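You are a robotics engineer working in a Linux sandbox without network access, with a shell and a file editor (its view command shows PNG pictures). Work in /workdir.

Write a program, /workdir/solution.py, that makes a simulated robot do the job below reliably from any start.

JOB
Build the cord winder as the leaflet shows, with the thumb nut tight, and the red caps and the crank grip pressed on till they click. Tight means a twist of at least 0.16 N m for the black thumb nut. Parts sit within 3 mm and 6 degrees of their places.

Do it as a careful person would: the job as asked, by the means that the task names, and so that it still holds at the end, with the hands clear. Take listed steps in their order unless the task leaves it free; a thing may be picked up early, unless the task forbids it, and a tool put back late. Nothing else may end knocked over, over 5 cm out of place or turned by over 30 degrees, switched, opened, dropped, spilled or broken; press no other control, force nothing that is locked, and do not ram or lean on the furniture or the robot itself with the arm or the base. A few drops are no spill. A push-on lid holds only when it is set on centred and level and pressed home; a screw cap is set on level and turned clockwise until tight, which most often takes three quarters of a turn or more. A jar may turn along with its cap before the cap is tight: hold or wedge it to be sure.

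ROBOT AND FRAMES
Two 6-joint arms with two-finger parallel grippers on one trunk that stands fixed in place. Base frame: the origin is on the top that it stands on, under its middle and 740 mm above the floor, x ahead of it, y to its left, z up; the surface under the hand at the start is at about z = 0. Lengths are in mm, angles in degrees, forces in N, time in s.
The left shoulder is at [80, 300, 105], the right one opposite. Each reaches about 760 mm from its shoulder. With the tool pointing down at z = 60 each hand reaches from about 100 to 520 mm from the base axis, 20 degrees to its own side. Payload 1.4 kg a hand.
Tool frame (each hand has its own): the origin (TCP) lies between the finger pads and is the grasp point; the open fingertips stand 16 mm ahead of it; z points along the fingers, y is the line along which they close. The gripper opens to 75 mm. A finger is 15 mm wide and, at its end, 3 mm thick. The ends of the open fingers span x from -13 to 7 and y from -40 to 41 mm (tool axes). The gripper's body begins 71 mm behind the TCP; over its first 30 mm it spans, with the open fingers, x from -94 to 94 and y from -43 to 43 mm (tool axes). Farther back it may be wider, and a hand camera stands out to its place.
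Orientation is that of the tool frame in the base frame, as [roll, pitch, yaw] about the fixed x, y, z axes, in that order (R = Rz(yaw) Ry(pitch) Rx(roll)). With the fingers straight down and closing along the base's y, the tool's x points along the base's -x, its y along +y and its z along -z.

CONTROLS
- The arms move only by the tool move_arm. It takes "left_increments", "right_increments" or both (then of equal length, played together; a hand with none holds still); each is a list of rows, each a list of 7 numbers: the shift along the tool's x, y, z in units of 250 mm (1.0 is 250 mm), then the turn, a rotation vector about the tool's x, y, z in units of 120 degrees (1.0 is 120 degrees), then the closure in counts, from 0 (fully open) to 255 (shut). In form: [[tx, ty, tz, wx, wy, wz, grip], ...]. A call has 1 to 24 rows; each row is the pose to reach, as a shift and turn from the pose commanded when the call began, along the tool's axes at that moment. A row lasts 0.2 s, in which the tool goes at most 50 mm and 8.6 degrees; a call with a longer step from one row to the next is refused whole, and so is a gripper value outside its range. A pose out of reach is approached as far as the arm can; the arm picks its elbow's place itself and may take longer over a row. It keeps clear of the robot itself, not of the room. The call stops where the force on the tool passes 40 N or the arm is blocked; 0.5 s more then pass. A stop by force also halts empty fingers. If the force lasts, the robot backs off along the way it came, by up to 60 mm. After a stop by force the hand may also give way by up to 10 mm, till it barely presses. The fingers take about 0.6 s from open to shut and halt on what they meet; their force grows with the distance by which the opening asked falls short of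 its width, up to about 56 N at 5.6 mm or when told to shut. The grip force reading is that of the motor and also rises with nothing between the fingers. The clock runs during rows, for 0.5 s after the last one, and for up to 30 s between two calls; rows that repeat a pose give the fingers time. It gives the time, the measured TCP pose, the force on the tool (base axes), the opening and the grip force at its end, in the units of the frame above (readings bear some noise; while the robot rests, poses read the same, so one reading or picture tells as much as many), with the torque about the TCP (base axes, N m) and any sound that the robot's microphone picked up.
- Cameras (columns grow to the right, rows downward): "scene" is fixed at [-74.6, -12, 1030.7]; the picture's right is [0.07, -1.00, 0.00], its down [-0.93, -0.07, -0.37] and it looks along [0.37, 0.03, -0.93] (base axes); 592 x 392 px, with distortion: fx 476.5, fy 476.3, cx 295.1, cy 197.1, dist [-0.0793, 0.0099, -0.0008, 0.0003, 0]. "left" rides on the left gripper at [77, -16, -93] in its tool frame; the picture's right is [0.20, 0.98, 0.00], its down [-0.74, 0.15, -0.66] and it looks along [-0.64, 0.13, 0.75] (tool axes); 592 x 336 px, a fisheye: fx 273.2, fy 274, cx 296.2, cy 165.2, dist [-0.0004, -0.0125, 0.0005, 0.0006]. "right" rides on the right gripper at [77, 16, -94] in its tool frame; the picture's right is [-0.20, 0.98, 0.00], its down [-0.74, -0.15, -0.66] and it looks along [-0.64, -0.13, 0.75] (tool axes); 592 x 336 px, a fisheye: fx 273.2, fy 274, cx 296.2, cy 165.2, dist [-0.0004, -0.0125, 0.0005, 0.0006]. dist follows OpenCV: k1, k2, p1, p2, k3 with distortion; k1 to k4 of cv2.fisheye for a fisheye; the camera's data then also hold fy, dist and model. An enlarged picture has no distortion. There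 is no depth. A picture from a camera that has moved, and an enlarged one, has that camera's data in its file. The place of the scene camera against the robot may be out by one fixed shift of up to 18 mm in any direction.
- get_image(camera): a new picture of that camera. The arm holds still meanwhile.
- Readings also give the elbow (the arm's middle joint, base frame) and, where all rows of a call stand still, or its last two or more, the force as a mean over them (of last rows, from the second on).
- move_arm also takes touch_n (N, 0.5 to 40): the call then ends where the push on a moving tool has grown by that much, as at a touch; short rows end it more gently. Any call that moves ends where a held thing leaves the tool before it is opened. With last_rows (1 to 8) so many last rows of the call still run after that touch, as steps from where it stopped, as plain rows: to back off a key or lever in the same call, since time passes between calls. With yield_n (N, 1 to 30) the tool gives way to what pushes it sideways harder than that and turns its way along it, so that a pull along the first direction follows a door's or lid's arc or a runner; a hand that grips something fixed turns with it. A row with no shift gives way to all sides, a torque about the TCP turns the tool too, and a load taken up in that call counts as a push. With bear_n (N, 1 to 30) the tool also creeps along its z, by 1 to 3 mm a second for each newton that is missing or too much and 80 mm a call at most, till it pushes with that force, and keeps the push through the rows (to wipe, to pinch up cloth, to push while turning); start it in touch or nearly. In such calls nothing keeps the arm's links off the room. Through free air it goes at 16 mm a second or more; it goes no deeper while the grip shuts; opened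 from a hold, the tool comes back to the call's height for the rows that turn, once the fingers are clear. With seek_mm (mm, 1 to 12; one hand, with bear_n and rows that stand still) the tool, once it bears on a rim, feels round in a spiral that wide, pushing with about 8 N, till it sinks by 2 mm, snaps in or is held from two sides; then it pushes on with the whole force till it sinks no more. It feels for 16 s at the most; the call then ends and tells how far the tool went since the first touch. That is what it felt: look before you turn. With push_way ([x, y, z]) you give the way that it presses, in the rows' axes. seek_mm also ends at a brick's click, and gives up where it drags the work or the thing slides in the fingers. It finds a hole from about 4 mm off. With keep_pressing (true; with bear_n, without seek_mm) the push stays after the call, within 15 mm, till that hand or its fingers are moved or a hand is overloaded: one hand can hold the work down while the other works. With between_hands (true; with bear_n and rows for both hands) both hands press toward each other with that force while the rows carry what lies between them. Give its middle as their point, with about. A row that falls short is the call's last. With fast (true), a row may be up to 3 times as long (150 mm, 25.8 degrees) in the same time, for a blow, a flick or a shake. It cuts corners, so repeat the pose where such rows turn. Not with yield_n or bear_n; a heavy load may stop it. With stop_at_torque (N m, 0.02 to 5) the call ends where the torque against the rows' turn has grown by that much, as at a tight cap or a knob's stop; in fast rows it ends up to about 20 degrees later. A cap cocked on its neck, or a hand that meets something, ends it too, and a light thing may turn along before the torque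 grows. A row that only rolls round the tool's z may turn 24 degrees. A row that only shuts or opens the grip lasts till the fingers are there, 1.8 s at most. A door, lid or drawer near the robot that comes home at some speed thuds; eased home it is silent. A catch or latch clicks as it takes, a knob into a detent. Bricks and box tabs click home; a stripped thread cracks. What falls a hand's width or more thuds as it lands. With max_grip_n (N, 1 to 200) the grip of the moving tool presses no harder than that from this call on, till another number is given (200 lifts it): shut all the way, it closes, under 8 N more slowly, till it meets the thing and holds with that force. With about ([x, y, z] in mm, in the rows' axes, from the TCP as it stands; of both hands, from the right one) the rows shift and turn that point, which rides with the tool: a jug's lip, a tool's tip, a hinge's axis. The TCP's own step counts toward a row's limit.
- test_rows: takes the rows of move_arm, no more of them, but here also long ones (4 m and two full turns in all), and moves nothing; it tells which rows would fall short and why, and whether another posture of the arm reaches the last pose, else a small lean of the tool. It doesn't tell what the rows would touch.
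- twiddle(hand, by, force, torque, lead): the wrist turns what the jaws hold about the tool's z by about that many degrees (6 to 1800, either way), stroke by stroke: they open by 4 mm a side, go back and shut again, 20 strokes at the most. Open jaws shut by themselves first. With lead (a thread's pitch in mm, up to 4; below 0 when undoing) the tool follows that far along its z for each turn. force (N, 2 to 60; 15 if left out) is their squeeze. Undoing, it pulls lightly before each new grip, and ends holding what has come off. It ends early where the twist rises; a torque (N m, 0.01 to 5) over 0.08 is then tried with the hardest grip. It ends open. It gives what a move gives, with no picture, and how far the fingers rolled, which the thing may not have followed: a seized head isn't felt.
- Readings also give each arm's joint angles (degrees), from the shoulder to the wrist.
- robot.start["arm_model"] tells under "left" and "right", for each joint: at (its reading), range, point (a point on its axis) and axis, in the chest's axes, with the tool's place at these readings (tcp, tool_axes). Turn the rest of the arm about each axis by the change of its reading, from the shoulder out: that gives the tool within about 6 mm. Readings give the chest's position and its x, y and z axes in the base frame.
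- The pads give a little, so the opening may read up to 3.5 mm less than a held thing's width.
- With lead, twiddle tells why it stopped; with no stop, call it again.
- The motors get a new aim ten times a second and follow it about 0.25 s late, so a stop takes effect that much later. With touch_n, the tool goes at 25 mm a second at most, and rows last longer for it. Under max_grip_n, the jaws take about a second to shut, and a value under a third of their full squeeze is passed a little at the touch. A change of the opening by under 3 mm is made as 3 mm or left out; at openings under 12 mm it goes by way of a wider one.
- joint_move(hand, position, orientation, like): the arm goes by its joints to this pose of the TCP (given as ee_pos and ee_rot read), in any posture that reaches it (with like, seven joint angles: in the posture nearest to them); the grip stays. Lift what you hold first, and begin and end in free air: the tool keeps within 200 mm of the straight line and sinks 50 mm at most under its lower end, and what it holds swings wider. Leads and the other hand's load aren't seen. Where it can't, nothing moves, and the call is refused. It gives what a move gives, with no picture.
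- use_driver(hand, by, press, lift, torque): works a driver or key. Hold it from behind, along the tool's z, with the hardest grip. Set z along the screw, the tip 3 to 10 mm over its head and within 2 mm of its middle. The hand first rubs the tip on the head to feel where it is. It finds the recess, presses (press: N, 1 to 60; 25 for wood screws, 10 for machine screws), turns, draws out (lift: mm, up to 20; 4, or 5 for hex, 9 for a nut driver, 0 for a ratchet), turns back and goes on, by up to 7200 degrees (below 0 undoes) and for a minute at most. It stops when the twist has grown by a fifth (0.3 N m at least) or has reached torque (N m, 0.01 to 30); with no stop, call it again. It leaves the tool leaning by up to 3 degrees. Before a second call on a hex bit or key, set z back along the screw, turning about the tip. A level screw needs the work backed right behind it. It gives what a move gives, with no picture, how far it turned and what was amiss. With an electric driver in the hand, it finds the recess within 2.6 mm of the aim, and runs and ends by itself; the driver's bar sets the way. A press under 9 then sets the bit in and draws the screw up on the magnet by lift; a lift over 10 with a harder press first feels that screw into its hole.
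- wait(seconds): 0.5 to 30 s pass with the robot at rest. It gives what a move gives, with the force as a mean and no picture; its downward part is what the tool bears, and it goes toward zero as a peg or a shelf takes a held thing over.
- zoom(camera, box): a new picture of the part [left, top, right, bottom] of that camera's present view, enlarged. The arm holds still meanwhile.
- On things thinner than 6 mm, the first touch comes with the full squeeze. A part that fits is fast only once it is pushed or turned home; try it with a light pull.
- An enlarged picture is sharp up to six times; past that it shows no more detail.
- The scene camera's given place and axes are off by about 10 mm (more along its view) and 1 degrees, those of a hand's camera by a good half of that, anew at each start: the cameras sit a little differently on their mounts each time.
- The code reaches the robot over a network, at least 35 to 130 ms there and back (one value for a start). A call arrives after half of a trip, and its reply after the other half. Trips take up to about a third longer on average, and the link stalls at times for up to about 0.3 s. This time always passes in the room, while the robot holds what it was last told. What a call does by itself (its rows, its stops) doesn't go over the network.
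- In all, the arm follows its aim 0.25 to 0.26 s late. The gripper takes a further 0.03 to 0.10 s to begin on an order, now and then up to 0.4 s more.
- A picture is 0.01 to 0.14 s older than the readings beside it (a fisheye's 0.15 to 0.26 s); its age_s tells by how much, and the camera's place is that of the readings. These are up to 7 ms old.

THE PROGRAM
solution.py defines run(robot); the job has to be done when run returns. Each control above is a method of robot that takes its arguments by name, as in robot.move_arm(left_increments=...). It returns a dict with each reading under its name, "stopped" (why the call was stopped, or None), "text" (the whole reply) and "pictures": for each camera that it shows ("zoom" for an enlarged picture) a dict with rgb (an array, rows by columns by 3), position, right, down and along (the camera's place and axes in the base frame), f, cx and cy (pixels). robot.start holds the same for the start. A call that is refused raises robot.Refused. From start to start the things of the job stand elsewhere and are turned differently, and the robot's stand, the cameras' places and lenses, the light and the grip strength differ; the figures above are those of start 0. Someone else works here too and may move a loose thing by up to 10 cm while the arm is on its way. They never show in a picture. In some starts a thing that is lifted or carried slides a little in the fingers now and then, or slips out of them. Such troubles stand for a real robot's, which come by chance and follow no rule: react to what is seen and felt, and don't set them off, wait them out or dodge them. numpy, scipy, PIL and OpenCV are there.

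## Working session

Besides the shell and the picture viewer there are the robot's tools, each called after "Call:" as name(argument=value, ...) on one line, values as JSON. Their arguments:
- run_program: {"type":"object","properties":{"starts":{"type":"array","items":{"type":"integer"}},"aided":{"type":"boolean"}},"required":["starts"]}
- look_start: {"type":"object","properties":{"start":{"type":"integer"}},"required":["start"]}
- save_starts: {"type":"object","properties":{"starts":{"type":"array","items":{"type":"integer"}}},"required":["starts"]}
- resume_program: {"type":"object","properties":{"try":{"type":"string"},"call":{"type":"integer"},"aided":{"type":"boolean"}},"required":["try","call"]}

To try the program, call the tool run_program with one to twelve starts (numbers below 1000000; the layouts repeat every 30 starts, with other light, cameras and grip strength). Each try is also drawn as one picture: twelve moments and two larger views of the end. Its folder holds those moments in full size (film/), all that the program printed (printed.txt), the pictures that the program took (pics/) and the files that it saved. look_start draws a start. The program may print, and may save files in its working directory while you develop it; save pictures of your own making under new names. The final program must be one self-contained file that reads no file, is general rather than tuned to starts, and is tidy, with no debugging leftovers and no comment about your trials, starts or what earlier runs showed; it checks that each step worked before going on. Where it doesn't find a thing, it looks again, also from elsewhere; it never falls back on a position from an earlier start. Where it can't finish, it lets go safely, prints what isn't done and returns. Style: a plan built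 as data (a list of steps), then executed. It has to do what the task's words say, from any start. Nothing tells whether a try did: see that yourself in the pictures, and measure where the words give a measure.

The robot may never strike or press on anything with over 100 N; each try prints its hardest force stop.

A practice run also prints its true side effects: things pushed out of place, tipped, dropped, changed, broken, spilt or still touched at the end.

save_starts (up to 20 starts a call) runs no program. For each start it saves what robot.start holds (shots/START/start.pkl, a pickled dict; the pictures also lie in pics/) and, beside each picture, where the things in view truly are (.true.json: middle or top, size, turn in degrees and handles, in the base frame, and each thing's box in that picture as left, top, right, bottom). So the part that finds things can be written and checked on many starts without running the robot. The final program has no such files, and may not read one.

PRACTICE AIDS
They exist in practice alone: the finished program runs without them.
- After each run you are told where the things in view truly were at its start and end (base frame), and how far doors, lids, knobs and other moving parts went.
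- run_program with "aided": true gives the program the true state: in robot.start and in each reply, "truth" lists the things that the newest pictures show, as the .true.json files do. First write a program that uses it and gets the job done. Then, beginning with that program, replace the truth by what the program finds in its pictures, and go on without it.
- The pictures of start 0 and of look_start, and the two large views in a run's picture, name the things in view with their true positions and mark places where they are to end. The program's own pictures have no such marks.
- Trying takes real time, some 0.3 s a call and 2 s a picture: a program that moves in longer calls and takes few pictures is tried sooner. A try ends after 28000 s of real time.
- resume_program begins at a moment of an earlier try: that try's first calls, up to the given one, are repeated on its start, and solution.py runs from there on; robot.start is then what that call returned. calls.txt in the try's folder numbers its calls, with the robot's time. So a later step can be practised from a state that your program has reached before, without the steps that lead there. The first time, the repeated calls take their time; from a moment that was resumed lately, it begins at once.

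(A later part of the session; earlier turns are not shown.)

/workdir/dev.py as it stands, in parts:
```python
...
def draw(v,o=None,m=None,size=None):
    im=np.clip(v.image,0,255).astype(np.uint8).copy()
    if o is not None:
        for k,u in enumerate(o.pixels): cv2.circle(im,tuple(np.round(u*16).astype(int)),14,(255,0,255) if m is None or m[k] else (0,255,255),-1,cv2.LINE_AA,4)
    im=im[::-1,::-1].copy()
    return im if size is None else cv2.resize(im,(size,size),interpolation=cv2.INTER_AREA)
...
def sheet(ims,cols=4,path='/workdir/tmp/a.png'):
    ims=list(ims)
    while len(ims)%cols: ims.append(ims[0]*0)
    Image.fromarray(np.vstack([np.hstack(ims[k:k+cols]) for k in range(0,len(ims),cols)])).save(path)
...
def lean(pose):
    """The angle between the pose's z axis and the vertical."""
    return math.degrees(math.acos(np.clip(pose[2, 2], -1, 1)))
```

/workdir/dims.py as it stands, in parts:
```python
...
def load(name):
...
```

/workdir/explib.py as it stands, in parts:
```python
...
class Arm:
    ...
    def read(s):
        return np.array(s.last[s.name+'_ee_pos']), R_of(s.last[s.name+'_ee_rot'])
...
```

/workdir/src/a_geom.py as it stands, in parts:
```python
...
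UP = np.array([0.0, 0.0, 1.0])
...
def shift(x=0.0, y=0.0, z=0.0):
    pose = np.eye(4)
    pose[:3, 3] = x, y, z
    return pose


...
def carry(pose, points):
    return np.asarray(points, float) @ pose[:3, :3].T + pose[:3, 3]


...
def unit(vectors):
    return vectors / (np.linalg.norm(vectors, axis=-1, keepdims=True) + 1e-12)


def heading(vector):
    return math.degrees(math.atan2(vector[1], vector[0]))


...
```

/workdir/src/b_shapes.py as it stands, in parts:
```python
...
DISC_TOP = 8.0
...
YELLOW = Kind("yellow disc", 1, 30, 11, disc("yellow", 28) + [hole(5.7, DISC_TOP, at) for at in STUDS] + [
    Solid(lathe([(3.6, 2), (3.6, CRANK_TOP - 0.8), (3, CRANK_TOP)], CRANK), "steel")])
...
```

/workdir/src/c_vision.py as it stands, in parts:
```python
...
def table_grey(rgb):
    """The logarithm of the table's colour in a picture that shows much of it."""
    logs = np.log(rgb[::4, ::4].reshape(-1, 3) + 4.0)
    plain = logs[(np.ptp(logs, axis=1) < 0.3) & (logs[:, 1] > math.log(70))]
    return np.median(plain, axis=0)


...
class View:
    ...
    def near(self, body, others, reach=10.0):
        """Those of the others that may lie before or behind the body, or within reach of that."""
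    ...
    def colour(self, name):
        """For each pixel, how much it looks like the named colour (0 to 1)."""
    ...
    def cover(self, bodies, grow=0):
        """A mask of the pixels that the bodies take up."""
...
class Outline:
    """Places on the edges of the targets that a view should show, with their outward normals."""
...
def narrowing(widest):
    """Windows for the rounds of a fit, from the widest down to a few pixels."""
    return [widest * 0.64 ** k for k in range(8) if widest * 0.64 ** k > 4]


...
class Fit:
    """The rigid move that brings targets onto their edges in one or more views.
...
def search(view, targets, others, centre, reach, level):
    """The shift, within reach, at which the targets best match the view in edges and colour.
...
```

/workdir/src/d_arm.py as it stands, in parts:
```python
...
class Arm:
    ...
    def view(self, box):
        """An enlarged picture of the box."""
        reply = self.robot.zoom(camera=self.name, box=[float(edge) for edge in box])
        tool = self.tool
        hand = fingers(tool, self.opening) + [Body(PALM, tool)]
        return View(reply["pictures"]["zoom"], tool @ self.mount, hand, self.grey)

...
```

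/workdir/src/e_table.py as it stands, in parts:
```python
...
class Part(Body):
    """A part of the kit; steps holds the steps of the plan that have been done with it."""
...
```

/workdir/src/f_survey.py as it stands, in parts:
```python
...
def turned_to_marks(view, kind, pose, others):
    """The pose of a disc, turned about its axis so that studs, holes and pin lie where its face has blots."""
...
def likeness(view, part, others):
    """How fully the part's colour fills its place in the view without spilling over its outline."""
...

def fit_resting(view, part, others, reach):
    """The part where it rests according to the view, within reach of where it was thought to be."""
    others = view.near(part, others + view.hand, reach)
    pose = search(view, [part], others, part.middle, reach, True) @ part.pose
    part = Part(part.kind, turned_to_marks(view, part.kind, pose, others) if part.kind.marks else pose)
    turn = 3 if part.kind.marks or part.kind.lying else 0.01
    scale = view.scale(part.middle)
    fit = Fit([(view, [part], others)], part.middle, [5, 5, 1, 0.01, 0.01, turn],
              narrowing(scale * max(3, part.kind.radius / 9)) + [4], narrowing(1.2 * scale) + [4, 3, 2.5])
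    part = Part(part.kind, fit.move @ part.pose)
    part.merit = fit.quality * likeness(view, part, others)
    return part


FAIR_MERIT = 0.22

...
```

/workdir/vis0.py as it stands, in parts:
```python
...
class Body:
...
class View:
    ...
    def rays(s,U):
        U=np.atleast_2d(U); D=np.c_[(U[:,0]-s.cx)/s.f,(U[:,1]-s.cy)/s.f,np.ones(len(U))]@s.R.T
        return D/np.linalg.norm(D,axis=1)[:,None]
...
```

```bash
cd /workdir && cat harness.py dev.py chk.py; cat src/d_arm.py
```

```text
# ---- dev harness
import pickle as _pk, time as _tm, traceback as _tb, sys as _sys, os as _os, base64 as _b64
np.set_printoptions(precision=2, suppress=True, linewidth=200)
_ALL = KINDS + [p for k in KINDS for p in k.postures[1:]]
class _Rec:
    def __init__(s, robot):
        s._r = robot; s.start = robot.start; s.Refused = robot.Refused; s.calls = []; s.truth = None; s.t = 0
        s.f = open('rec.pkl', 'wb'); _pk.dump(('start', {}, robot.start), s.f); s.n = 0; s.k = 0
    def __getattr__(s, name):
        def call(**kw):
            r = getattr(s._r, name)(**kw); s.n += 1; s.k = 0; s.t = r.get('t', s.t)
            q = dict(r)
            if q.get('pictures'):
                q['pictures'] = {k: {**p, 'rgb': cv2.imencode('.jpg', p['rgb'], [cv2.IMWRITE_JPEG_QUALITY, 97, cv2.IMWRITE_JPEG_SAMPLING_FACTOR, 0x111111])[1].tobytes()} for k, p in q['pictures'].items()}
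            _pk.dump((name, kw, q), s.f); s.f.flush()
            if r.get('truth'): s.truth = r['truth']
            return r
        return call
_out = open('out.txt', 'w'); REC = None; _fits = open('fits.pkl', 'wb')
def dbg(*a):
    print('[%d %.0f]' % (REC.n, REC.t) if REC else '', *a, file=_out, flush=True)
_fit = Fit.__init__; _OL = []; _ol = Outline.__init__
def _ol2(self, *a, **k):
    _ol(self, *a, **k); _OL[:] = _OL[-3:] + [self]
Outline.__init__ = _ol2
def _fit2(self, shots, *a, **k):
    _fit(self, shots, *a, **k); self.outlines = _OL[-len(shots):]
    v = shots[0][0]
    _pk.dump((getattr(v, 'n', -1), self.outlines[0].pixels.astype(np.float32), self.matched[:len(self.outlines[0].pixels)]), _fits); _fits.flush()
Fit.__init__ = _fit2
_view = View.__init__
def _view2(self, *a, **k):
    _view(self, *a, **k); self.n = REC.n
View.__init__ = _view2
def _save(arms, table, index):
    A = [{k: v for k, v in a.__dict__.items() if k in ('aim', 'rest', 'bias', 'grip', 'mount', 'grey', 'calibration', 'reply')} for a in arms]
    for d, a in zip(A, arms):
        d['lens'] = {**a.lens, 'rgb': a.lens['rgb'].shape}; d['reply'] = {k: v for k, v in a.reply.items() if k not in ('pictures', 'truth', 'arm_model')}
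    S = dict(n=REC.n, index=index, arms=A, leaflet=table.leaflet.pose if table.leaflet else None, parts=[(_ALL.index(p.kind), p.pose, [PLAN.index(t) for t in p.steps]) for p in table.parts], hints=table.hints)
    _pk.dump(S, open('state_%02d.pkl' % index, 'wb'))
    if index >= _STOP: raise _Stop()
    return 'state %d saved at call %d' % (index, REC.n)
def _load(robot, S):
    arms = []; table = Table()
    for name, d in zip(SIDES, S['arms']):
        robot.start = {**d['reply'], 'pictures': {name: {**d['lens'], 'rgb': np.full(d['lens']['rgb'], 128, np.uint8)}}}
        a = Arm(robot, name); a.__dict__.update({k: v for k, v in d.items() if k != 'lens'}); a.set_mount(a.mount); a.set_calibration(a.calibration); arms.append(a)
    table.plate = Body(PLATE, np.eye(4)); table.leaflet = Body(LEAFLET, S['leaflet']) if S['leaflet'] is not None else None
    for k, pose, fitted in S['parts']:
        p = Part(_ALL[k], pose); p.steps = [PLAN[t] for t in fitted or []]; table.parts.append(p)
    return arms, table
_events = open('events.pkl', 'wb')
def _event(what, arm, table, view, **more):
    _pk.dump(dict(what=what, n=view.n, arm=arm.name, stand=arm.stand, calibration=arm.calibration, mount=arm.mount, grey=arm.grey, camera=view.camera,
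                  load=arm.load and (_ALL.index(arm.load.kind), arm.load.pose, arm.load.merit), leaflet=table.leaflet.pose if table.leaflet else None,
                  parts=[(_ALL.index(p.kind), p.pose, [PLAN.index(t) for t in p.steps]) for p in table.parts], **more), _events); _events.flush()
_held, _fixture = sight_held, sight_fixture
def sight_held(arm, table, view, *a):
    _event('held', arm, table, view); return _held(arm, table, view, *a)
def sight_fixture(arm, table, step, view, reach, *a):
    _event('fixture', arm, table, view, step=PLAN.index(step), reach=reach); return _fixture(arm, table, step, view, reach, *a)
def _step(move, centre):
    s = step_of(move, centre); return '%s %s' % (s[:3], np.degrees(s[3:]))
class _Stop(BaseException): pass
_run = run; _ST = []
def run(robot):
    global REC
    REC = _Rec(robot); t = _tm.time()
    try:
        if _STATE:
            S = _pk.loads(_b64.b64decode(_STATE)); REC.n = S['n']; arms, table = _load(REC, S)
            if 'experiment' in globals(): experiment(arms, table)
            else: execute(arms, table, (Trouble, robot.Refused, ValueError)); stand_clear(arms, table, Trouble)
        else: _run(REC)
    except _Stop: pass
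    except Exception:
        dbg(_tb.format_exc()); print(_tb.format_exc()[-300:])
    dbg('real time', _tm.time() - t)

def lean(pose):
    """The angle between the pose's z axis and the vertical."""
    return math.degrees(math.acos(np.clip(pose[2, 2], -1, 1)))


import glob,pickle,json,sys,time,os
for _f in sorted(glob.glob('/workdir/src/*.py')): exec(compile(open(_f).read(),_f,'exec'))
from PIL import Image
_ALL = KINDS + [p for k in KINDS for p in k.postures[1:]]
np.set_printoptions(precision=2,suppress=True,linewidth=200)
def draw(v,o=None,m=None,size=None):
    im=np.clip(v.image,0,255).astype(np.uint8).copy()
    if o is not None:
        for k,u in enumerate(o.pixels): cv2.circle(im,tuple(np.round(u*16).astype(int)),14,(255,0,255) if m is None or m[k] else (0,255,255),-1,cv2.LINE_AA,4)
    im=im[::-1,::-1].copy()
    return im if size is None else cv2.resize(im,(size,size),interpolation=cv2.INTER_AREA)
def drawfit(F,shots,size=None):
    out=[];k=0
    for (v,_,_),o in zip(shots,F.outlines): out.append(draw(v,o,F.matched[k:k+len(o.pixels)],size)); k+=len(o.pixels)
    return out
def sheet(ims,cols=4,path='/workdir/tmp/a.png'):
    ims=list(ims)
    while len(ims)%cols: ims.append(ims[0]*0)
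    Image.fromarray(np.vstack([np.hstack(ims[k:k+cols]) for k in range(0,len(ims),cols)])).save(path)
class Fake:
    def __init__(s,start): s.start=pickle.load(open(f'/workdir/shots/{start}/start.pkl','rb')); s.queue=[]
    def move_arm(s,**k): return s.queue[0]['read']
    def zoom(s,**k): return {'pictures':{'zoom':s.queue.pop(0)['pic']}}
def records(run):
    out=[]
    with open(glob.glob(f'/workdir/runs/{run}*/rec.pkl')[0],'rb') as f:
        while True:
            try: out.append(pickle.load(f))
            except EOFError: return out
def decode(r):
    r=dict(r)
    if r.get('pictures'): r['pictures']={k:{**p,'rgb':cv2.imdecode(np.frombuffer(p['rgb'],np.uint8),1) if isinstance(p['rgb'],bytes) else p['rgb']} for k,p in r['pictures'].items()}
    return r
class End(BaseException): pass
class Replay:
    class Refused(Exception): pass
    def __init__(s,run,stop=None): s.rec=records(run); s.start=s.rec[0][2]; s.n=0; s.t=0; s.stop=stop or len(s.rec)-1; s.truth=None
    def __getattr__(s,name):
        def call(**kw):
            if s.n>=s.stop: raise End()
            s.n+=1; nm,k,r=s.rec[s.n]
            if nm!=name: print('replay diverges at',s.n,nm,name); raise End()
            s.t=r.get('t',s.t); return decode(r)
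        return call
def dbg(*a): print(*a)
def loadviews(s,D=[]):
    if not D: D.append(pickle.load(open('/workdir/tmp/views.pkl','rb')))
    return [View(pic,cam,fingers(tool,0)+[Body(PALM,tool)],grey) for n,q,pic,cam,tool,grey in D[0][s]['views']]
def _step(move, centre):
    s = step_of(move, centre); return '%s %s' % (s[:3], np.degrees(s[3:]))
class Dummy:
    def test_rows(s,**k): return {'text':''}
def load_state(path):
    S=pickle.load(open(path,'rb')); arms=[]; table=Table(); robot=Dummy()
    for name,d in zip(SIDES,S['arms']):
        robot.start={**d['reply'],'pictures':{name:{**d['lens'],'rgb':np.full(d['lens']['rgb'],128,np.uint8)}}}
        a=Arm(robot,name); a.__dict__.update({k:v for k,v in d.items() if k!='lens'}); a.set_mount(a.mount); a.set_calibration(a.calibration); arms.append(a)
    table.plate=Body(PLATE,np.eye(4)); table.leaflet=Body(LEAFLET,S['leaflet']) if S['leaflet'] is not None else None
    for k,pose,fitted in S['parts']:
        p=Part(_ALL[k],pose); p.steps=[PLAN[t] for t in fitted] if isinstance(fitted,list) else [PLAN[0]]*fitted; table.parts.append(p)
    return arms,table
def view_at(R,n,arm):
    k=n-1
    while R[k][0]!='move_arm': k-=1
    arm.reply=R[k][2]; tool=arm.tool
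    return View(decode(R[n][2])['pictures']['zoom'],tool@arm.mount,fingers(tool,arm.opening)+[Body(PALM,tool)],arm.grey)

def lean(pose):
    """The angle between the pose's z axis and the vertical."""
    return math.degrees(math.acos(np.clip(pose[2, 2], -1, 1)))


# chk.py run: the troubles that each try of a run logged
import glob,sys,re
for d in sorted(glob.glob(f'/workdir/runs/{sys.argv[1]}_*')):
    L=open(d+'/out.txt').read().splitlines()
    print(d.split('/')[-1],'blocked',sum('BLOCKED' in l for l in L),'rivals',sum(' rival ' in l for l in L),'slid',sum('slid?' in l for l in L),L[-1][-30:])
    for l in L:
        if re.search('TROUBLE|LOST|ASIDE|thud| rival |STOPPED(?!.*torque)',l): print('   ',l[:170])


# ------------------------------------------------------------------ one arm

# How far each joint trails its command while it slides (degrees).
JOINT_LAG = np.array([0.15, 0.45, 0.4, 0.3, 0.22, 0.2])
# The stiffness of each joint's servo (N m a radian).
JOINT_STIFFNESS = np.array([80, 80, 80, 11, 11, 11])
# How far a joint is sent back before a small move, so that it doesn't stick (degrees).
RUN_UP = 1.3
# How far the arm's calibration may go: its stand (shift, turn), joints 2 to 6, the hand (shift, turn)
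# and the lean of its foot.
CALIBRATION_SPREAD = np.array([60, 60, 5, 20, 1, 1, 3, 3, 3, 1.5, 1.5, 2, 0.3, 0.3, 0.3, 0.4, 1.2])


class Trouble(Exception):
    """A step didn't work out; the text says what was seen or felt."""


class Arm:
    """Moves one arm in the working frame and takes pictures with its camera."""

    def __init__(self, robot, name):
        self.robot, self.name, self.side = robot, name, SIDES[name]
        self.reply, self.lens = robot.start, robot.start["pictures"][name]
        self.aim, self.rest = self.reading(), self.joints
        self.bias, self.grip, self.heard = np.zeros(6), 0, ""
        camera = shift(*self.lens["position"])
        axes = np.array([self.lens[axis] for axis in ("right", "down", "along")]).T
        camera[:3, :3] = Rotation.from_matrix(axes).as_matrix()
        self.set_mount(inverse(self.aim) @ camera)
        self.grey = table_grey(self.lens["rgb"])
        self.set_calibration(np.zeros(len(CALIBRATION_SPREAD)))
        self.load = None

    def set_mount(self, mount):
        self.mount, self.solids = mount, PALM + camera_solids(mount)

    def set_calibration(self, values):
        self.calibration = values
        foot = np.array([60, 300 * self.side, 0])
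        leaning = motion(np.radians([0, 0, 0, *values[15:], 0]), foot)
        self.stand = inverse(shift(*values[:3]) @ spin(2, values[3])) @ leaning
        self.foot = carry(self.stand, foot)[:2]
        self.offsets = np.r_[0, values[4:9]]
        self.hand = motion(np.r_[values[9:12], np.radians(values[12:15])], np.zeros(3))

    def correct(self, move, view):
        """Takes the arm, and the view that it has just taken, to be off by this move hereabouts."""
        self.stand = move @ self.stand
        view.camera, view.hand = move @ view.camera, [body.moved(move) for body in view.hand]

    def reading(self):
        pose = shift(*self.reply[self.name + "_ee_pos"])
        pose[:3, :3] = Rotation.from_euler("xyz", self.reply[self.name + "_ee_rot"], degrees=True).as_matrix()
        return pose

    @property
    def joints(self):
        return solve_joints(self.side, self.reading())

    @property
    def opening(self):
        return self.reply[self.name + "_width"]

    @property
    def tool(self):
        return self.tool_at(self.joints)

    def tool_at(self, q):
        return self.stand @ links(self.side, q + self.offsets)[-1] @ self.hand

    def joints_for(self, tool):
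        return solve_joints(self.side, inverse(self.stand) @ tool @ inverse(self.hand)) - self.offsets

    def bearing_to(self, point):
        """The direction in which the arm points when it reaches for the point."""
        return heading(point[:2] - self.foot)

    def reach_to(self, point):
        return np.linalg.norm(point[:2] - self.foot)

    def rows(self, poses):
        steps = [step_of(inverse(self.aim) @ pose, np.zeros(3)) for pose in poses]
        return {self.name + "_increments":
                [[*(step[:3] / 250).tolist(), *(np.degrees(step[3:]) / 120).tolist(), self.grip] for step in steps]}

    def unfolded(self, joints):
        """Whether the arm keeps clear of itself at these joint angles, with some to spare."""
        poses = [links(self.side, q + [0, -1.5, 1.5, 0, 0, 0])[-1] for q in joints if q[2] > 122]
        return not poses or "fall short" not in self.robot.test_rows(**self.rows(poses))["text"]

    def command(self, path, **options):
        """Sends the joint angles of the path as rows. A stop on torque is told; any other is trouble."""
        poses = [links(self.side, q)[-1] for q in path]
        for first in range(0, len(poses), 24):
            self.reply = self.robot.move_arm(**self.rows(poses[first:first + 24]), **options)
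            self.heard += str(self.reply.get("heard") or "")
            self.aim = poses[first:first + 24][-1]
            dbg('HEARD', self.reply["heard"]) if self.reply.get("heard") else None
            stopped = self.reply["stopped"] or ("out of reach" in self.reply["text"] and "out of reach")
            if stopped:
                dbg('STOPPED', stopped, self.opening, self.heard, self.tool[:3, 3], self.reply['text'] if 'reach' in stopped else '')
                self.aim, self.rest = self.reading(), self.joints
                if "torque grew" in stopped:
                    return False
                raise Trouble(f"the {self.name} arm was stopped: {stopped}")
        return True

    def follow(self, waypoints, pace=30.0, free=True, **options):
        """Goes through joint waypoints by at most pace mm a row, making up for the joints' lag."""
        start = self.joints
        path, last = [], solve_joints(self.side, self.aim)
        for before, q in zip([start] + waypoints, waypoints):
            goal = q + self.bias + JOINT_LAG * np.clip((q - before) / 0.25, -1, 1)
            path += self.between(last, goal, pace)
            last = goal
        self.rest = waypoints[-1] + self.bias
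        done = self.command(path + [last], **options)
        if done and free:
            moved = np.abs(waypoints[-1] - ([start] + waypoints)[-2]) > 0.8
            error = np.clip(waypoints[-1] - self.joints, -1.5, 1.5)
            self.bias = np.clip(self.bias + np.where(moved, 0.2, 0.05) * error, -0.7, 0.7)
        return done

    def relax(self):
        """Stops pushing: the aim comes back to where the arm is."""
        self.follow([self.joints], free=False)

    def nudge(self, turns):
        """Turns some joints by small angles while the others stay."""
        self.rest = self.rest + turns
        goal = self.rest + JOINT_LAG * np.sign(turns)
        self.command([goal - RUN_UP * np.sign(turns)] * 3 + [goal] * 2)

    def plunge(self, point, depth):
        """Lowers a point that rides with the tool by a turn of the shoulder alone."""
        shoulder = np.eye(6)[1]
        start, self.rest = self.rest, self.rest - shoulder * depth / self.slopes(point)[2, 1]
        way = self.rest - start + shoulder * JOINT_LAG
        self.command([start + way * share for share in (0, 0.25, 0.45, 0.65, 0.85, 1, 1)])

    def push(self, point, force):
        """Sets the servos so that a point of the tool, which is in touch, pushes with this force (N)."""
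        torques = force @ np.degrees(self.slopes(point)) / 1000
        goal = self.rest + np.degrees(torques / JOINT_STIFFNESS)
        self.command(self.between(solve_joints(self.side, self.aim), goal, 5.0) + [goal])

    def slopes(self, point):
        """How far a point that rides with the tool goes for a degree of each joint."""
        q, local = self.joints, carry(inverse(self.tool), point)
        return np.array([carry(self.tool_at(q + turn), local) - point for turn in np.eye(6)]).T

    def between(self, first, last, pace):
        """Evenly spaced joint angles after first and up to last, no row longer than pace."""
        count = 1
        while True:
            path = [first + (last - first) * k / count for k in range(count + 1)]
            poses = [links(self.side, q)[-1] for q in path]
            steps = np.array([step_of(inverse(a) @ b, np.zeros(3)) for a, b in zip(poses, poses[1:])])
            longest = max(np.linalg.norm(steps[:, :3], axis=1).max() / pace,
                          np.degrees(np.linalg.norm(steps[:, 3:], axis=1).max()) / min(8.0, 2 + pace / 4))
            if longest <= 1:
                return path[1:]
            count = max(count + 1, int(count * longest))

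    def line(self, goal, pace=10.0, free=True, **options):
        """Takes the tool straight to the goal."""
        start = self.tool
        step = step_of(goal @ inverse(start), start[:3, 3])
        count = int(max(np.linalg.norm(step[:3]) / 25, np.degrees(np.linalg.norm(step[3:])) / 8)) + 1
        waypoints = [self.joints_for(motion(step * k / count, start[:3, 3]) @ start) for k in range(1, count + 1)]
        if min(map(joint_room, waypoints)) < -3:
            raise Trouble(f"the {self.name} arm can't reach that far")
        return self.follow(waypoints, pace, free, **options)

    def settle(self, goal, within, tries=4):
        """Goes to the goal and corrects till the tool is within so many mm of it."""
        for _ in range(tries):
            self.line(goal)
            if np.linalg.norm(self.tool[:3, 3] - goal[:3, 3]) < within:
                return

    def set_opening(self, opening, **options):
        self.grip = int(round(255 * (1 - np.clip(opening / FULL_OPENING, 0, 1))))
        self.command([solve_joints(self.side, self.aim)] * 2, **options)

    def grips(self, kind):
        return abs(self.opening + 1 - kind.width) < 3

    def pixels(self, points):
        """Where points of the working frame lie in the camera's plain picture."""
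        local = carry(inverse(self.tool @ self.mount), np.atleast_2d(points))
        angle = np.minimum(np.arctan2(np.hypot(local[:, 0], local[:, 1]), local[:, 2]), 1.3)
        bent = angle * (1 + np.polyval([*self.lens["dist"][::-1], 0], angle ** 2))
        flat = unit(local[:, :2]) * bent[:, None]
        return flat * [self.lens["f"], self.lens["fy"]] + [self.lens["cx"], self.lens["cy"]]

    def view(self, box):
        """An enlarged picture of the box."""
        reply = self.robot.zoom(camera=self.name, box=[float(edge) for edge in box])
        tool = self.tool
        hand = fingers(tool, self.opening) + [Body(PALM, tool)]
        return View(reply["pictures"]["zoom"], tool @ self.mount, hand, self.grey)

    def view_of(self, points, margin=8.0):
        """An enlarged picture that takes in the points, as far as the camera sees them."""
        size = np.array(self.lens["rgb"].shape[1::-1])
        pixels = np.clip(self.pixels(points), 0, size)
        low, high = pixels.min(0), pixels.max(0)
        half = np.clip((high - low).max() / 2 + margin, 45, size[1] / 2)
        middle = np.clip((low + high) / 2, half, size - half)
        return self.view(np.r_[middle - half, middle + half])

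    def calibrate_camera(self):
        """Finds the camera's place on the hand from pictures of the fingers; tells whether it has."""
        views = []
        for opening in (FULL_OPENING, FULL_OPENING / 2):
            self.set_opening(opening)
            views.append(self.view((150, 70, 440, 336)))
        self.grey = table_grey(views[0].image)
        for view in views:
            view.grey = self.grey
        tool, shots = self.tool, []
        for view in views:
            to_last = views[-1].camera @ inverse(view.camera)
            view.camera = views[-1].camera
            shots.append((view, [body.moved(to_last) for body in view.hand[:2]], []))
        fit = Fit(shots, views[-1].camera[:3, 3], [8, 8, 8, 0.5, 0.5, 0.5], (60, 45, 30, 20, 14, 10, 7))
        dbg('camera', self.name, 'q %.2f' % fit.quality)
        if fit.quality > 0.5:
            self.set_mount(inverse(fit.move @ tool) @ tool @ self.mount)
        return fit.quality > 0.5
```

```bash
cd /workdir && for f in x*.py y*.py; do echo "== $f: $(head -3 $f | tr '\n' ' ' | cut -c1-200)"; done; grep -l "left the tool\|no longer in" runs/*/printed.txt | while read f; do echo "$f: $(grep -h 'left the tool\|no longer in' $f | grep -v TROUBLE | cut -c1-130 | head -4)"; done
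```

```text
== x1.py:  def run(robot):     table = Table(); arms = [Arm(robot, n) for n in SIDES] 
== x2.py:  def run(robot):     table = Table(); arms = [Arm(robot, n) for n in SIDES] 
== x3.py:  def experiment(arms, table):     step = _PLAN[14] 
== x4.py:  def capture(arms, table, step, depth, sizes):     grasp = choose_grasp(arms, table, step); arm = grasp.arm 
== x5.py:  def run(robot):     arm = Arm(robot, 'left'); table = Table() 
== x6.py: def experiment(arms, table):     step = undone(table)[0]     f = Fitting(arms, table, step, 0); arm = f.arm 
== x7.py: # practice only: lets chosen parts slip out of the hand on their way _DROPS = {}; _plain_travel = travel; _plain_look = Fitting.look def _slip(arm): 
== x8.py: def experiment(arms, table):     step = undone(table)[0]     f = Fitting(arms, table, step, 0); arm = f.arm 
== x9.py: def experiment(arms, table):     rng = np.random.default_rng(6); let_go = Fitting.let_go     def state(arm): 
== y1.py: import numpy as np, time from scipy.spatial.transform import Rotation def run(robot): 
== y2.py: import numpy as np, time, pickle from scipy.spatial.transform import Rotation def run(robot): 
== y2a.py: import pickle,sys,numpy as np,glob L=pickle.load(open(glob.glob(f'runs/{sys.argv[1]}*/log.pkl')[0],'rb')) def rel(S): 
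runs/026_start33/printed.txt: yellow disc: the right arm was stopped: stopped in row 5 (right hand): the held thing left the tool; the commanded pose is now the
runs/036_start90/printed.txt: red cap 2: the held thing left the tool (practice)
upper white ring: the held thing left the tool (practice)
runs/036_start91/printed.txt: grey roller 2: the held thing left the tool (practice)
red cap 1: the held thing left the tool (practice)
blue peg 2: the held thing left the tool (practice)
runs/036_start92/printed.txt: grey roller 1: the held thing left the tool (practice)
runs/036_start94/printed.txt: grey roller 2: the held thing left the tool (practice)
grey roller 2: the right arm was stopped: stopped in row 24 (right hand): the held thing left the tool; the commanded pose is now 
red cap 1: the held thing left the tool (practice)
runs/036_start96/printed.txt: grey roller 1: the held thing left the tool (practice)
runs/036_start98/printed.txt: grey roller 1: the held thing left the tool (practice)
runs/037_start91/printed.txt: grey roller 2: the held thing left the tool (practice)
runs/037_start92/printed.txt: grey roller 1: the held thing left the tool (practice)
red cap 1: the held thing left the tool (practice)
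red cap 2: the held thing left the tool (practice)
blue peg 4: the held thing left the tool (practice)
runs/037_start94/printed.txt: grey roller 2: the held thing left the tool (practice)
runs/037_start96/printed.txt: grey roller 1: the held thing left the tool (practice)
red cap 2: the held thing left the tool (practice)
lower white ring: the held thing left the tool (practice)
blue peg 1: the held thing left the tool (practice)
runs/037_start98/printed.txt: grey roller 1: the held thing left the tool (practice)
blue peg 1: the held thing left the tool (practice)
green crank grip: the held thing left the tool (practice)
runs/037_start99/printed.txt: grey roller 2: the held thing left the tool (practice)
runs/038_start100/printed.txt: red cap 2: the held thing left the tool (practice)
lower white ring: the held thing left the tool (practice)
blue peg 2: the held thing left the tool (practice)
green crank grip: the held thing left the tool (practice)
runs/038_start102/printed.txt: lower white ring: the held thing left the tool (practice)
blue peg 6: the held thing left the tool (practice)
upper white ring: the held thing left the tool (practice)
runs/038_start104/printed.txt: red cap 2: the held thing left the tool (practice)
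lower white ring: the held thing left the tool (practice)
upper white ring: the held thing left the tool (practice)
green crank grip: the held thing left the tool (practice)
runs/038_start106/printed.txt: red cap 2: the held thing left the tool (practice)
lower white ring: the held thing left the tool (practice)
blue peg 5: the held thing left the tool (practice)
upper white ring: the held thing left the tool (practice)
runs/038_start96/printed.txt: red cap 2: the held thing left the tool (practice)
runs/038_start98/printed.txt: red cap 2: the held thing left the tool (practice)
lower white ring: the held thing left the tool (practice)
yellow disc: the right arm was stopped: stopped in row 4 (right hand): the held thing left the tool; the commanded pose is now the
green crank grip: the held thing left the tool (practice)
runs/041_start24/printed.txt: orange disc: the left arm was stopped: stopped in row 5 (left hand): the held thing left the tool; the commanded pose is now the m
runs/052_start165/printed.txt: yellow disc: the right arm was stopped: stopped in row 12 (right hand): the held thing left the tool; the commanded pose is now th
yellow disc: the right arm was stopped: stopped in row 6 (right hand): the held thing left the tool; the commanded pose is now the
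```

```bash
cd /workdir && cat x7.py; ls runs | tail -25 | tr '\n' ' '; ls runs/051_start140; cat runs/052_start165/pics/424_zoom.json; grep -n "state .* saved" runs/051_start140/out.txt; cat ms.py; df -h . | tail -1
```

```text
# practice only: lets chosen parts slip out of the hand on their way
_DROPS = {}; _plain_travel = travel; _plain_look = Fitting.look
def _slip(arm):
    dbg('SABOTAGE', arm.load.kind.name, carry(arm.tool, arm.load.pose[:3, 3]))
    arm.set_opening(arm.load.kind.width + 10); arm.set_opening(0); arm.robot.wait(seconds=1.0)
    T = arm.robot.get_image(camera='scene').get('truth') or []; T = T['things'] if isinstance(T, dict) else T
    dbg('TRUTH', [(t['name'], np.array(t['centre']) - [333, -60, 0], t['tilt']) for t in T if t['tilt'] > 5 and t['name'] != 'leaflet'])
    raise Trouble('the held thing left the tool (practice)')
def travel(arm, table, goal):
    if not _DROPS:
        rng = np.random.default_rng(int(abs(table.plate is None and arm.aim[0, 3] * 10)) + _SEED)
        _DROPS[None] = 0
        for group in ([2, 3], [4], [6, 7, 8, 9, 10, 11], [13, 14], [16]):
            if rng.random() < 0.75: _DROPS[int(rng.choice(group))] = rng.uniform(0.05, 0.9)
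        dbg('DROPS', _DROPS)
    index = PLAN.index(undone(table)[0]) if arm.load else -1
    if index in _DROPS and arm.load.kind is PLAN[index].kind:
        way = [arm.joints] + route(arm, goal, table.cloud())
        path = [q for a, b in zip(way, way[1:]) for q in arm.between(a, b, 22.0)]
        arm.follow(path[:max(1, int(_DROPS.pop(index) * len(path)))], 40)
        _slip(arm)
    _plain_travel(arm, table, goal)
_SEED = 2
045_start20 046_start20 047_start120 048_start120 049_start120 050_start120 051_start140 051_start141 051_start142 051_start143 051_start144 051_start145 051_start146 051_start147 051_start148 052_start160 052_start161 052_start162 052_start163 052_start164 052_start165 052_start166 052_start167 052_start168 052_start169 calls.txt
events.pkl
film.png
fits.pkl
out.txt
printed.txt
rec.pkl
solution.py
state_00.pkl
state_01.pkl
state_02.pkl
state_03.pkl
state_04.pkl
state_05.pkl
state_06.pkl
state_07.pkl
state_08.pkl
state_09.pkl
state_10.pkl
state_11.pkl
state_12.pkl
state_13.pkl
state_14.pkl
state_15.pkl
state_16.pkl
state_17.pkl
state_18.pkl
{"position": [250.3, -300.0, 116.3], "right": [-0.271, 0.9559, 0.1136], "down": [0.4089, 0.0074, 0.9126], "along": [0.8714, 0.2938, -0.3928], "f": 347.0, "cx": 296.4, "cy": 289.0, "age_s": 0.219}28:[58 61] state 0 saved at call 58
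47:[79 96] state 1 saved at call 79
70:[104 126] state 2 saved at call 104
92:[128 156] state 3 saved at call 128
119:[155 188] state 4 saved at call 155
143:[180 223] state 5 saved at call 180
166:[206 258] state 6 saved at call 206
186:[225 285] state 7 saved at call 225
213:[249 318] state 8 saved at call 249
245:[288 371] state 9 saved at call 288
278:[314 406] state 10 saved at call 314
303:[334 431] state 11 saved at call 334
326:[354 460] state 12 saved at call 354
343:[358 466] state 13 saved at call 358
376:[392 510] state 14 saved at call 392
405:[418 549] state 15 saved at call 418
432:[444 588] state 16 saved at call 444
461:[542 850] state 17 saved at call 542
492:[569 886] state 18 saved at call 569
# ms.py size cols run:call[,call..] ...: chosen pictures of several runs with the last fits drawn in
exec(open('/workdir/dev.py').read())
size,cols=int(sys.argv[1]),int(sys.argv[2]); ims=[]
for spec in sys.argv[3:]:
    run,calls=spec.split(':'); R=records(run); d=glob.glob(f'/workdir/runs/{run}*')[0]; F={}
    n0=int(os.environ.get('N0',0))
    with open(d+'/fits.pkl','rb') as f:
        while True:
            try: n,px,m=pickle.load(f); F.setdefault(n,[]).append((px,m))
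            except EOFError: break
    for n in map(int,calls.split(',')):
        im=list(decode(R[n-n0][2])['pictures'].values())[0]['rgb'].copy()
        if not os.environ.get('RAW'):
          for px,m in F.get(n,[])[-int(os.environ.get('K',3)):]:
            for u,k in zip(px,m): cv2.circle(im,tuple(np.round(u*16).astype(int)),16,(255,0,255) if k else (0,255,255),-1,cv2.LINE_AA,4)
        im=cv2.resize(im[::-1,::-1],(size,size),interpolation=cv2.INTER_AREA); cv2.putText(im,f'{run}:{n}',(4,16),0,.5,(255,255,0),1,cv2.LINE_AA); ims.append(im)
sheet(ims,min(cols,len(ims)))
/dev/vda        252G  4.7G   77G   6% /
```

```bash
cd /workdir && python3 - <<'E'
import re
p='src/f_survey.py'; s=open(p).read()
old=s[s.index('def fit_resting('):s.index('FAIR_MERIT = 0.22')]
new='''def fit_propped(view, part, others):
    """A disc that doesn't lie flat but rests on something, from a rough idea of its pose."""
    pose = part.pose
    for reach in (20, 8):
        windows = narrowing(reach * view.scale(part.middle))
        pose = Fit([(view, [Body(part.solids[:2], pose)], others)], carry(pose, DISC_TOP * UP),
                   [reach, reach, reach, reach, reach, 0.01], windows + [4], windows[-2:] + [4, 3]).move @ pose
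    part = Part(part.kind, turned_to_marks(view, part.kind, pose, others))
    fit = Fit([(view, [part], others)], part.middle, [2, 2, 2, 2, 2, 3])
    part = Part(part.kind, fit.move @ part.pose)
    part.merit = fit.quality * likeness(view, part, others)
    return part


def fit_resting(view, part, others, reach):
    """The part where it rests according to the view, within reach of where it was thought to be."""
    others = view.near(part, others + view.hand, reach)
    pose = search(view, [part], others, part.middle, reach, True) @ part.pose
    part = Part(part.kind, turned_to_marks(view, part.kind, pose, others) if part.kind.marks else pose)
    turn = 3 if part.kind.marks or part.kind.lying else 0.01
    scale = view.scale(part.middle)
    fit = Fit([(view, [part], others)], part.middle, [5, 5, 1, 0.01, 0.01, turn],
              narrowing(scale * max(3, part.kind.radius / 9)) + [4], narrowing(1.2 * scale) + [4, 3, 2.5])
    part = Part(part.kind, fit.move @ part.pose)
    part.merit = fit.quality * likeness(view, part, others)
    return part


'''
open(p,'w').write(s.replace(old,new))
E
cat > t32.py <<'E'
exec(open('/workdir/dev.py').read())
d='runs/052_start165'
calls=[int(l.split()[0]) for l in open(d+'/calls.txt') if l.split() and l.split()[-1]=='zoom']
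M=dict(zip(calls,sorted(glob.glob(d+'/pics/*_zoom.png'))))
ims=[]
grey=table_grey(np.array(Image.open(M[387]).convert('RGB')))
for n in (378,382,384,387,390,392,398,400,407,413,419,421):
    J=json.load(open(M[n][:-3]+'json')); J['rgb']=np.array(Image.open(M[n]).convert('RGB'))
    cam=shift(*(np.array(J['position'])-[333,-60,0])); cam[:3,:3]=Rotation.from_matrix(np.array([J['right'],J['down'],J['along']]).T).as_matrix()
    v=View(J,cam,[],grey)
    m=v.colour('yellow')>0.5; k,lab,st,ce=cv2.connectedComponentsWithStats(m.astype(np.uint8)); c=ce[1+st[1:,4].argmax()]
    r=v.rays(c)[0]; p=cam[:3,3]+r*(8-cam[2,3])/r[2]
    t=time.time()
    flat=fit_resting(v,Part(YELLOW,shift(p[0],p[1],0)),[],25); t1=time.time()
    pr=fit_propped(v,flat,[]); t2=time.time()
    print(n,'flat %.2f'%flat.merit,flat.pose[:3,3],'propped %.2f'%pr.merit,pr.pose[:3,3],pr.pose[:3,2],'%.0f'%heading(pr.pose[:2,0]),'%.1f %.1f'%(t1-t,t2-t1))
    ims.append(draw(v,Outline(v,[pr],[]),size=400))
sheet(ims,4)
E
python3 t32.py
```

```text
378 flat 0.24 [  46.3  -192.89    0.59] propped 0.80 [  38.34 -189.21   10.73] [-0.02 -0.14  0.99] 34 0.0 0.0
382 flat 0.05 [  39.66 -180.79    1.05] propped 0.81 [  38.95 -185.54   13.85] [-0.02 -0.13  0.99] 34 0.0 0.1
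384 flat 0.05 [  39.61 -180.28    1.19] propped 0.74 [  38.18 -184.24   14.14] [-0.02 -0.13  0.99] 35 0.1 0.1
387 flat 0.21 [  53.44 -193.22   -2.49] propped 0.82 [  43.03 -190.17   12.2 ] [-0.03 -0.13  0.99] 34 0.0 0.0
390 flat 0.13 [  46.17 -194.06   -1.52] propped 0.80 [  42.35 -188.21   13.31] [-0.04 -0.13  0.99] 34 0.0 0.1
392 flat 0.02 [  51.8  -169.63   -0.09] propped 0.76 [  41.81 -188.13   13.7 ] [-0.04 -0.13  0.99] 34 0.0 0.1
398 flat 0.13 [  44.31 -188.28    1.17] propped 0.84 [  41.14 -186.26   13.32] [-0.03 -0.13  0.99] 34 0.0 0.1
400 flat 0.03 [  39.91 -161.35    0.63] propped 0.11 [  57.53 -169.86   -2.88] [-0.16 -0.14  0.98] 119 0.0 0.1
407 flat 0.08 [  47.82 -189.06    4.04] propped 0.82 [  42.07 -187.61   13.98] [-0.04 -0.13  0.99] 35 0.0 0.1
413 flat 0.10 [  40.99 -184.93    4.67] propped 0.48 [  39.68 -184.09   13.33] [-0.01 -0.12  0.99] 35 0.0 0.1
419 flat 0.12 [  43.56 -187.86    2.27] propped 0.84 [  41.06 -186.21   13.33] [-0.03 -0.13  0.99] 34 0.0 0.1
421 flat 0.03 [  41.35 -170.58   -1.23] propped 0.10 [  56.85 -171.16   -3.38] [-0.16 -0.15  0.98] 175 0.0 0.1
```

View /workdir/tmp/a.png

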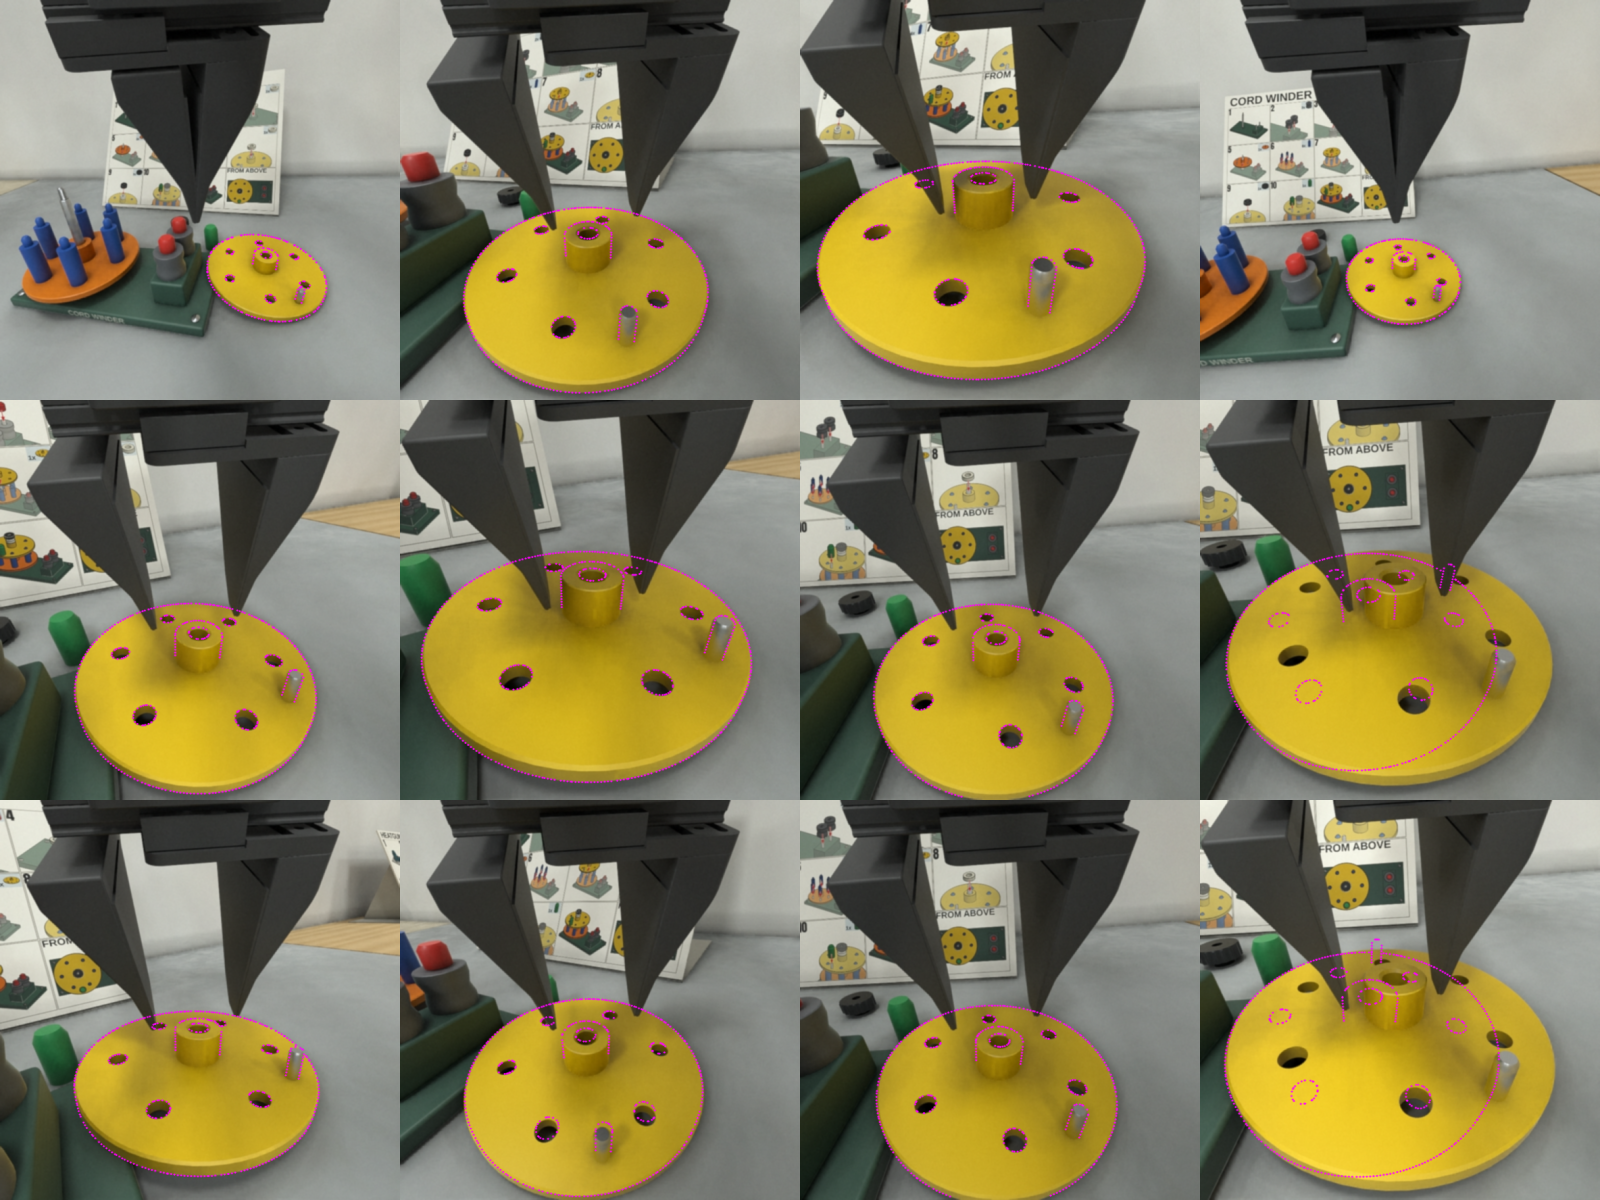

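```bash
cd /workdir && python3 - <<'E'
p='src/f_survey.py'; s=open(p).read()
old=s[s.index('def fit_propped('):s.index('FAIR_MERIT = 0.22')]
new='''def rated(view, part, others, fit):
    """The part as the fit has moved it, with its merit."""
    part = Part(part.kind, fit.move @ part.pose)
    part.merit = fit.quality * likeness(view, part, others)
    return part


def fit_propped(view, part, others):
    """A disc at any height and slant, going by the patch of its colour that most overlaps its place."""
    patches = cv2.connectedComponents((view.colour(part.kind.colour) > 0.5).astype(np.uint8))[1]
    overlaps = np.bincount(patches[view.cover([part]) > 0], minlength=2)[1:]
    if overlaps.max() < 100:
        return part
    rays = view.rays(cv2.convexHull(np.argwhere(patches.T == overlaps.argmax() + 1))[:, 0])
    first, second = rays[list(divmod((rays @ rays.T).argmin(), len(rays)))]
    distance = 2 * part.kind.radius / np.linalg.norm(first - second)
    pose = shift(*(view.camera[:3, 3] + distance * unit(first + second)))
    for reach in (25, 15, 6):
        windows = narrowing(reach * view.focal / distance)
        pose = Fit([(view, [Body(part.solids[:3], pose)], others)], carry(pose, DISC_TOP * UP),
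                   [reach] * 5 + [0.01], windows + [4], windows[-2:] + [4, 3]).move @ pose
    part = Part(part.kind, turned_to_marks(view, part.kind, pose, others))
    return rated(view, part, others, Fit([(view, [part], others)], part.middle, [3] * 6, (), windows + [4, 3, 2.5, 2]))


def fit_resting(view, part, others, reach):
    """The part where it rests according to the view, within reach of where it was thought to be."""
    others = view.near(part, others + view.hand, reach)
    pose = search(view, [part], others, part.middle, reach, True) @ part.pose
    part = Part(part.kind, turned_to_marks(view, part.kind, pose, others) if part.kind.marks else pose)
    turn = 3 if part.kind.marks or part.kind.lying else 0.01
    scale = view.scale(part.middle)
    fit = Fit([(view, [part], others)], part.middle, [5, 5, 1, 0.01, 0.01, turn],
              narrowing(scale * max(3, part.kind.radius / 9)) + [4], narrowing(1.2 * scale) + [4, 3, 2.5])
    part = rated(view, part, others, fit)
    rival = fit_propped(view, part, others) if part.kind.marks and part.merit < 0.55 else part
    dbg('   propped?', '%.2f %.2f' % (part.merit, rival.merit), rival.pose[:3, 3], 'lean %.1f' % lean(rival.pose)) if rival is not part else None
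    return rival if rival.merit > max(part.merit + 0.2, 0.4) else part


'''
open(p,'w').write(s.replace(old,new))
E
sed -i 's/pr=fit_propped(v,flat,\[\])/pr=flat/' t32.py; python3 t32.py
```

```text
   propped? 0.24 0.80 [  38.34 -189.21   10.72] lean 7.9
378 flat 0.80 [  38.34 -189.21   10.72] propped 0.80 [  38.34 -189.21   10.72] [-0.02 -0.14  0.99] 34 0.1 0.0
   propped? 0.05 0.81 [  38.96 -185.54   13.85] lean 7.7
382 flat 0.81 [  38.96 -185.54   13.85] propped 0.81 [  38.96 -185.54   13.85] [-0.02 -0.13  0.99] 34 0.1 0.0
   propped? 0.05 0.74 [  38.18 -184.24   14.14] lean 7.7
384 flat 0.74 [  38.18 -184.24   14.14] propped 0.74 [  38.18 -184.24   14.14] [-0.02 -0.13  0.99] 35 0.2 0.0
   propped? 0.21 0.82 [  43.02 -190.17   12.22] lean 7.9
387 flat 0.82 [  43.02 -190.17   12.22] propped 0.82 [  43.02 -190.17   12.22] [-0.03 -0.13  0.99] 34 0.1 0.0
   propped? 0.13 0.80 [  42.35 -188.21   13.3 ] lean 7.6
390 flat 0.80 [  42.35 -188.21   13.3 ] propped 0.80 [  42.35 -188.21   13.3 ] [-0.04 -0.13  0.99] 34 0.1 0.0
   propped? 0.02 0.76 [  41.81 -188.12   13.7 ] lean 7.7
392 flat 0.76 [  41.81 -188.12   13.7 ] propped 0.76 [  41.81 -188.12   13.7 ] [-0.04 -0.13  0.99] 34 0.2 0.0
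   propped? 0.13 0.83 [  41.14 -186.26   13.33] lean 7.6
398 flat 0.83 [  41.14 -186.26   13.33] propped 0.83 [  41.14 -186.26   13.33] [-0.03 -0.13  0.99] 34 0.1 0.0
   propped? 0.03 0.77 [  40.41 -185.79   13.55] lean 7.6
400 flat 0.77 [  40.41 -185.79   13.55] propped 0.77 [  40.41 -185.79   13.55] [-0.03 -0.13  0.99] 34 0.2 0.0
   propped? 0.08 0.82 [  42.07 -187.61   13.98] lean 8.0
407 flat 0.82 [  42.07 -187.61   13.98] propped 0.82 [  42.07 -187.61   13.98] [-0.04 -0.13  0.99] 35 0.1 0.0
   propped? 0.10 0.77 [  38.55 -184.88   13.37] lean 7.3
413 flat 0.77 [  38.55 -184.88   13.37] propped 0.77 [  38.55 -184.88   13.37] [-0.02 -0.13  0.99] 34 0.1 0.0
   propped? 0.12 0.84 [  41.06 -186.21   13.33] lean 7.6
419 flat 0.84 [  41.06 -186.21   13.33] propped 0.84 [  41.06 -186.21   13.33] [-0.03 -0.13  0.99] 34 0.1 0.0
   propped? 0.03 0.76 [  40.54 -186.08   13.47] lean 7.6
421 flat 0.76 [  40.54 -186.08   13.47] propped 0.76 [  40.54 -186.08   13.47] [-0.03 -0.13  0.99] 34 0.2 0.0
```

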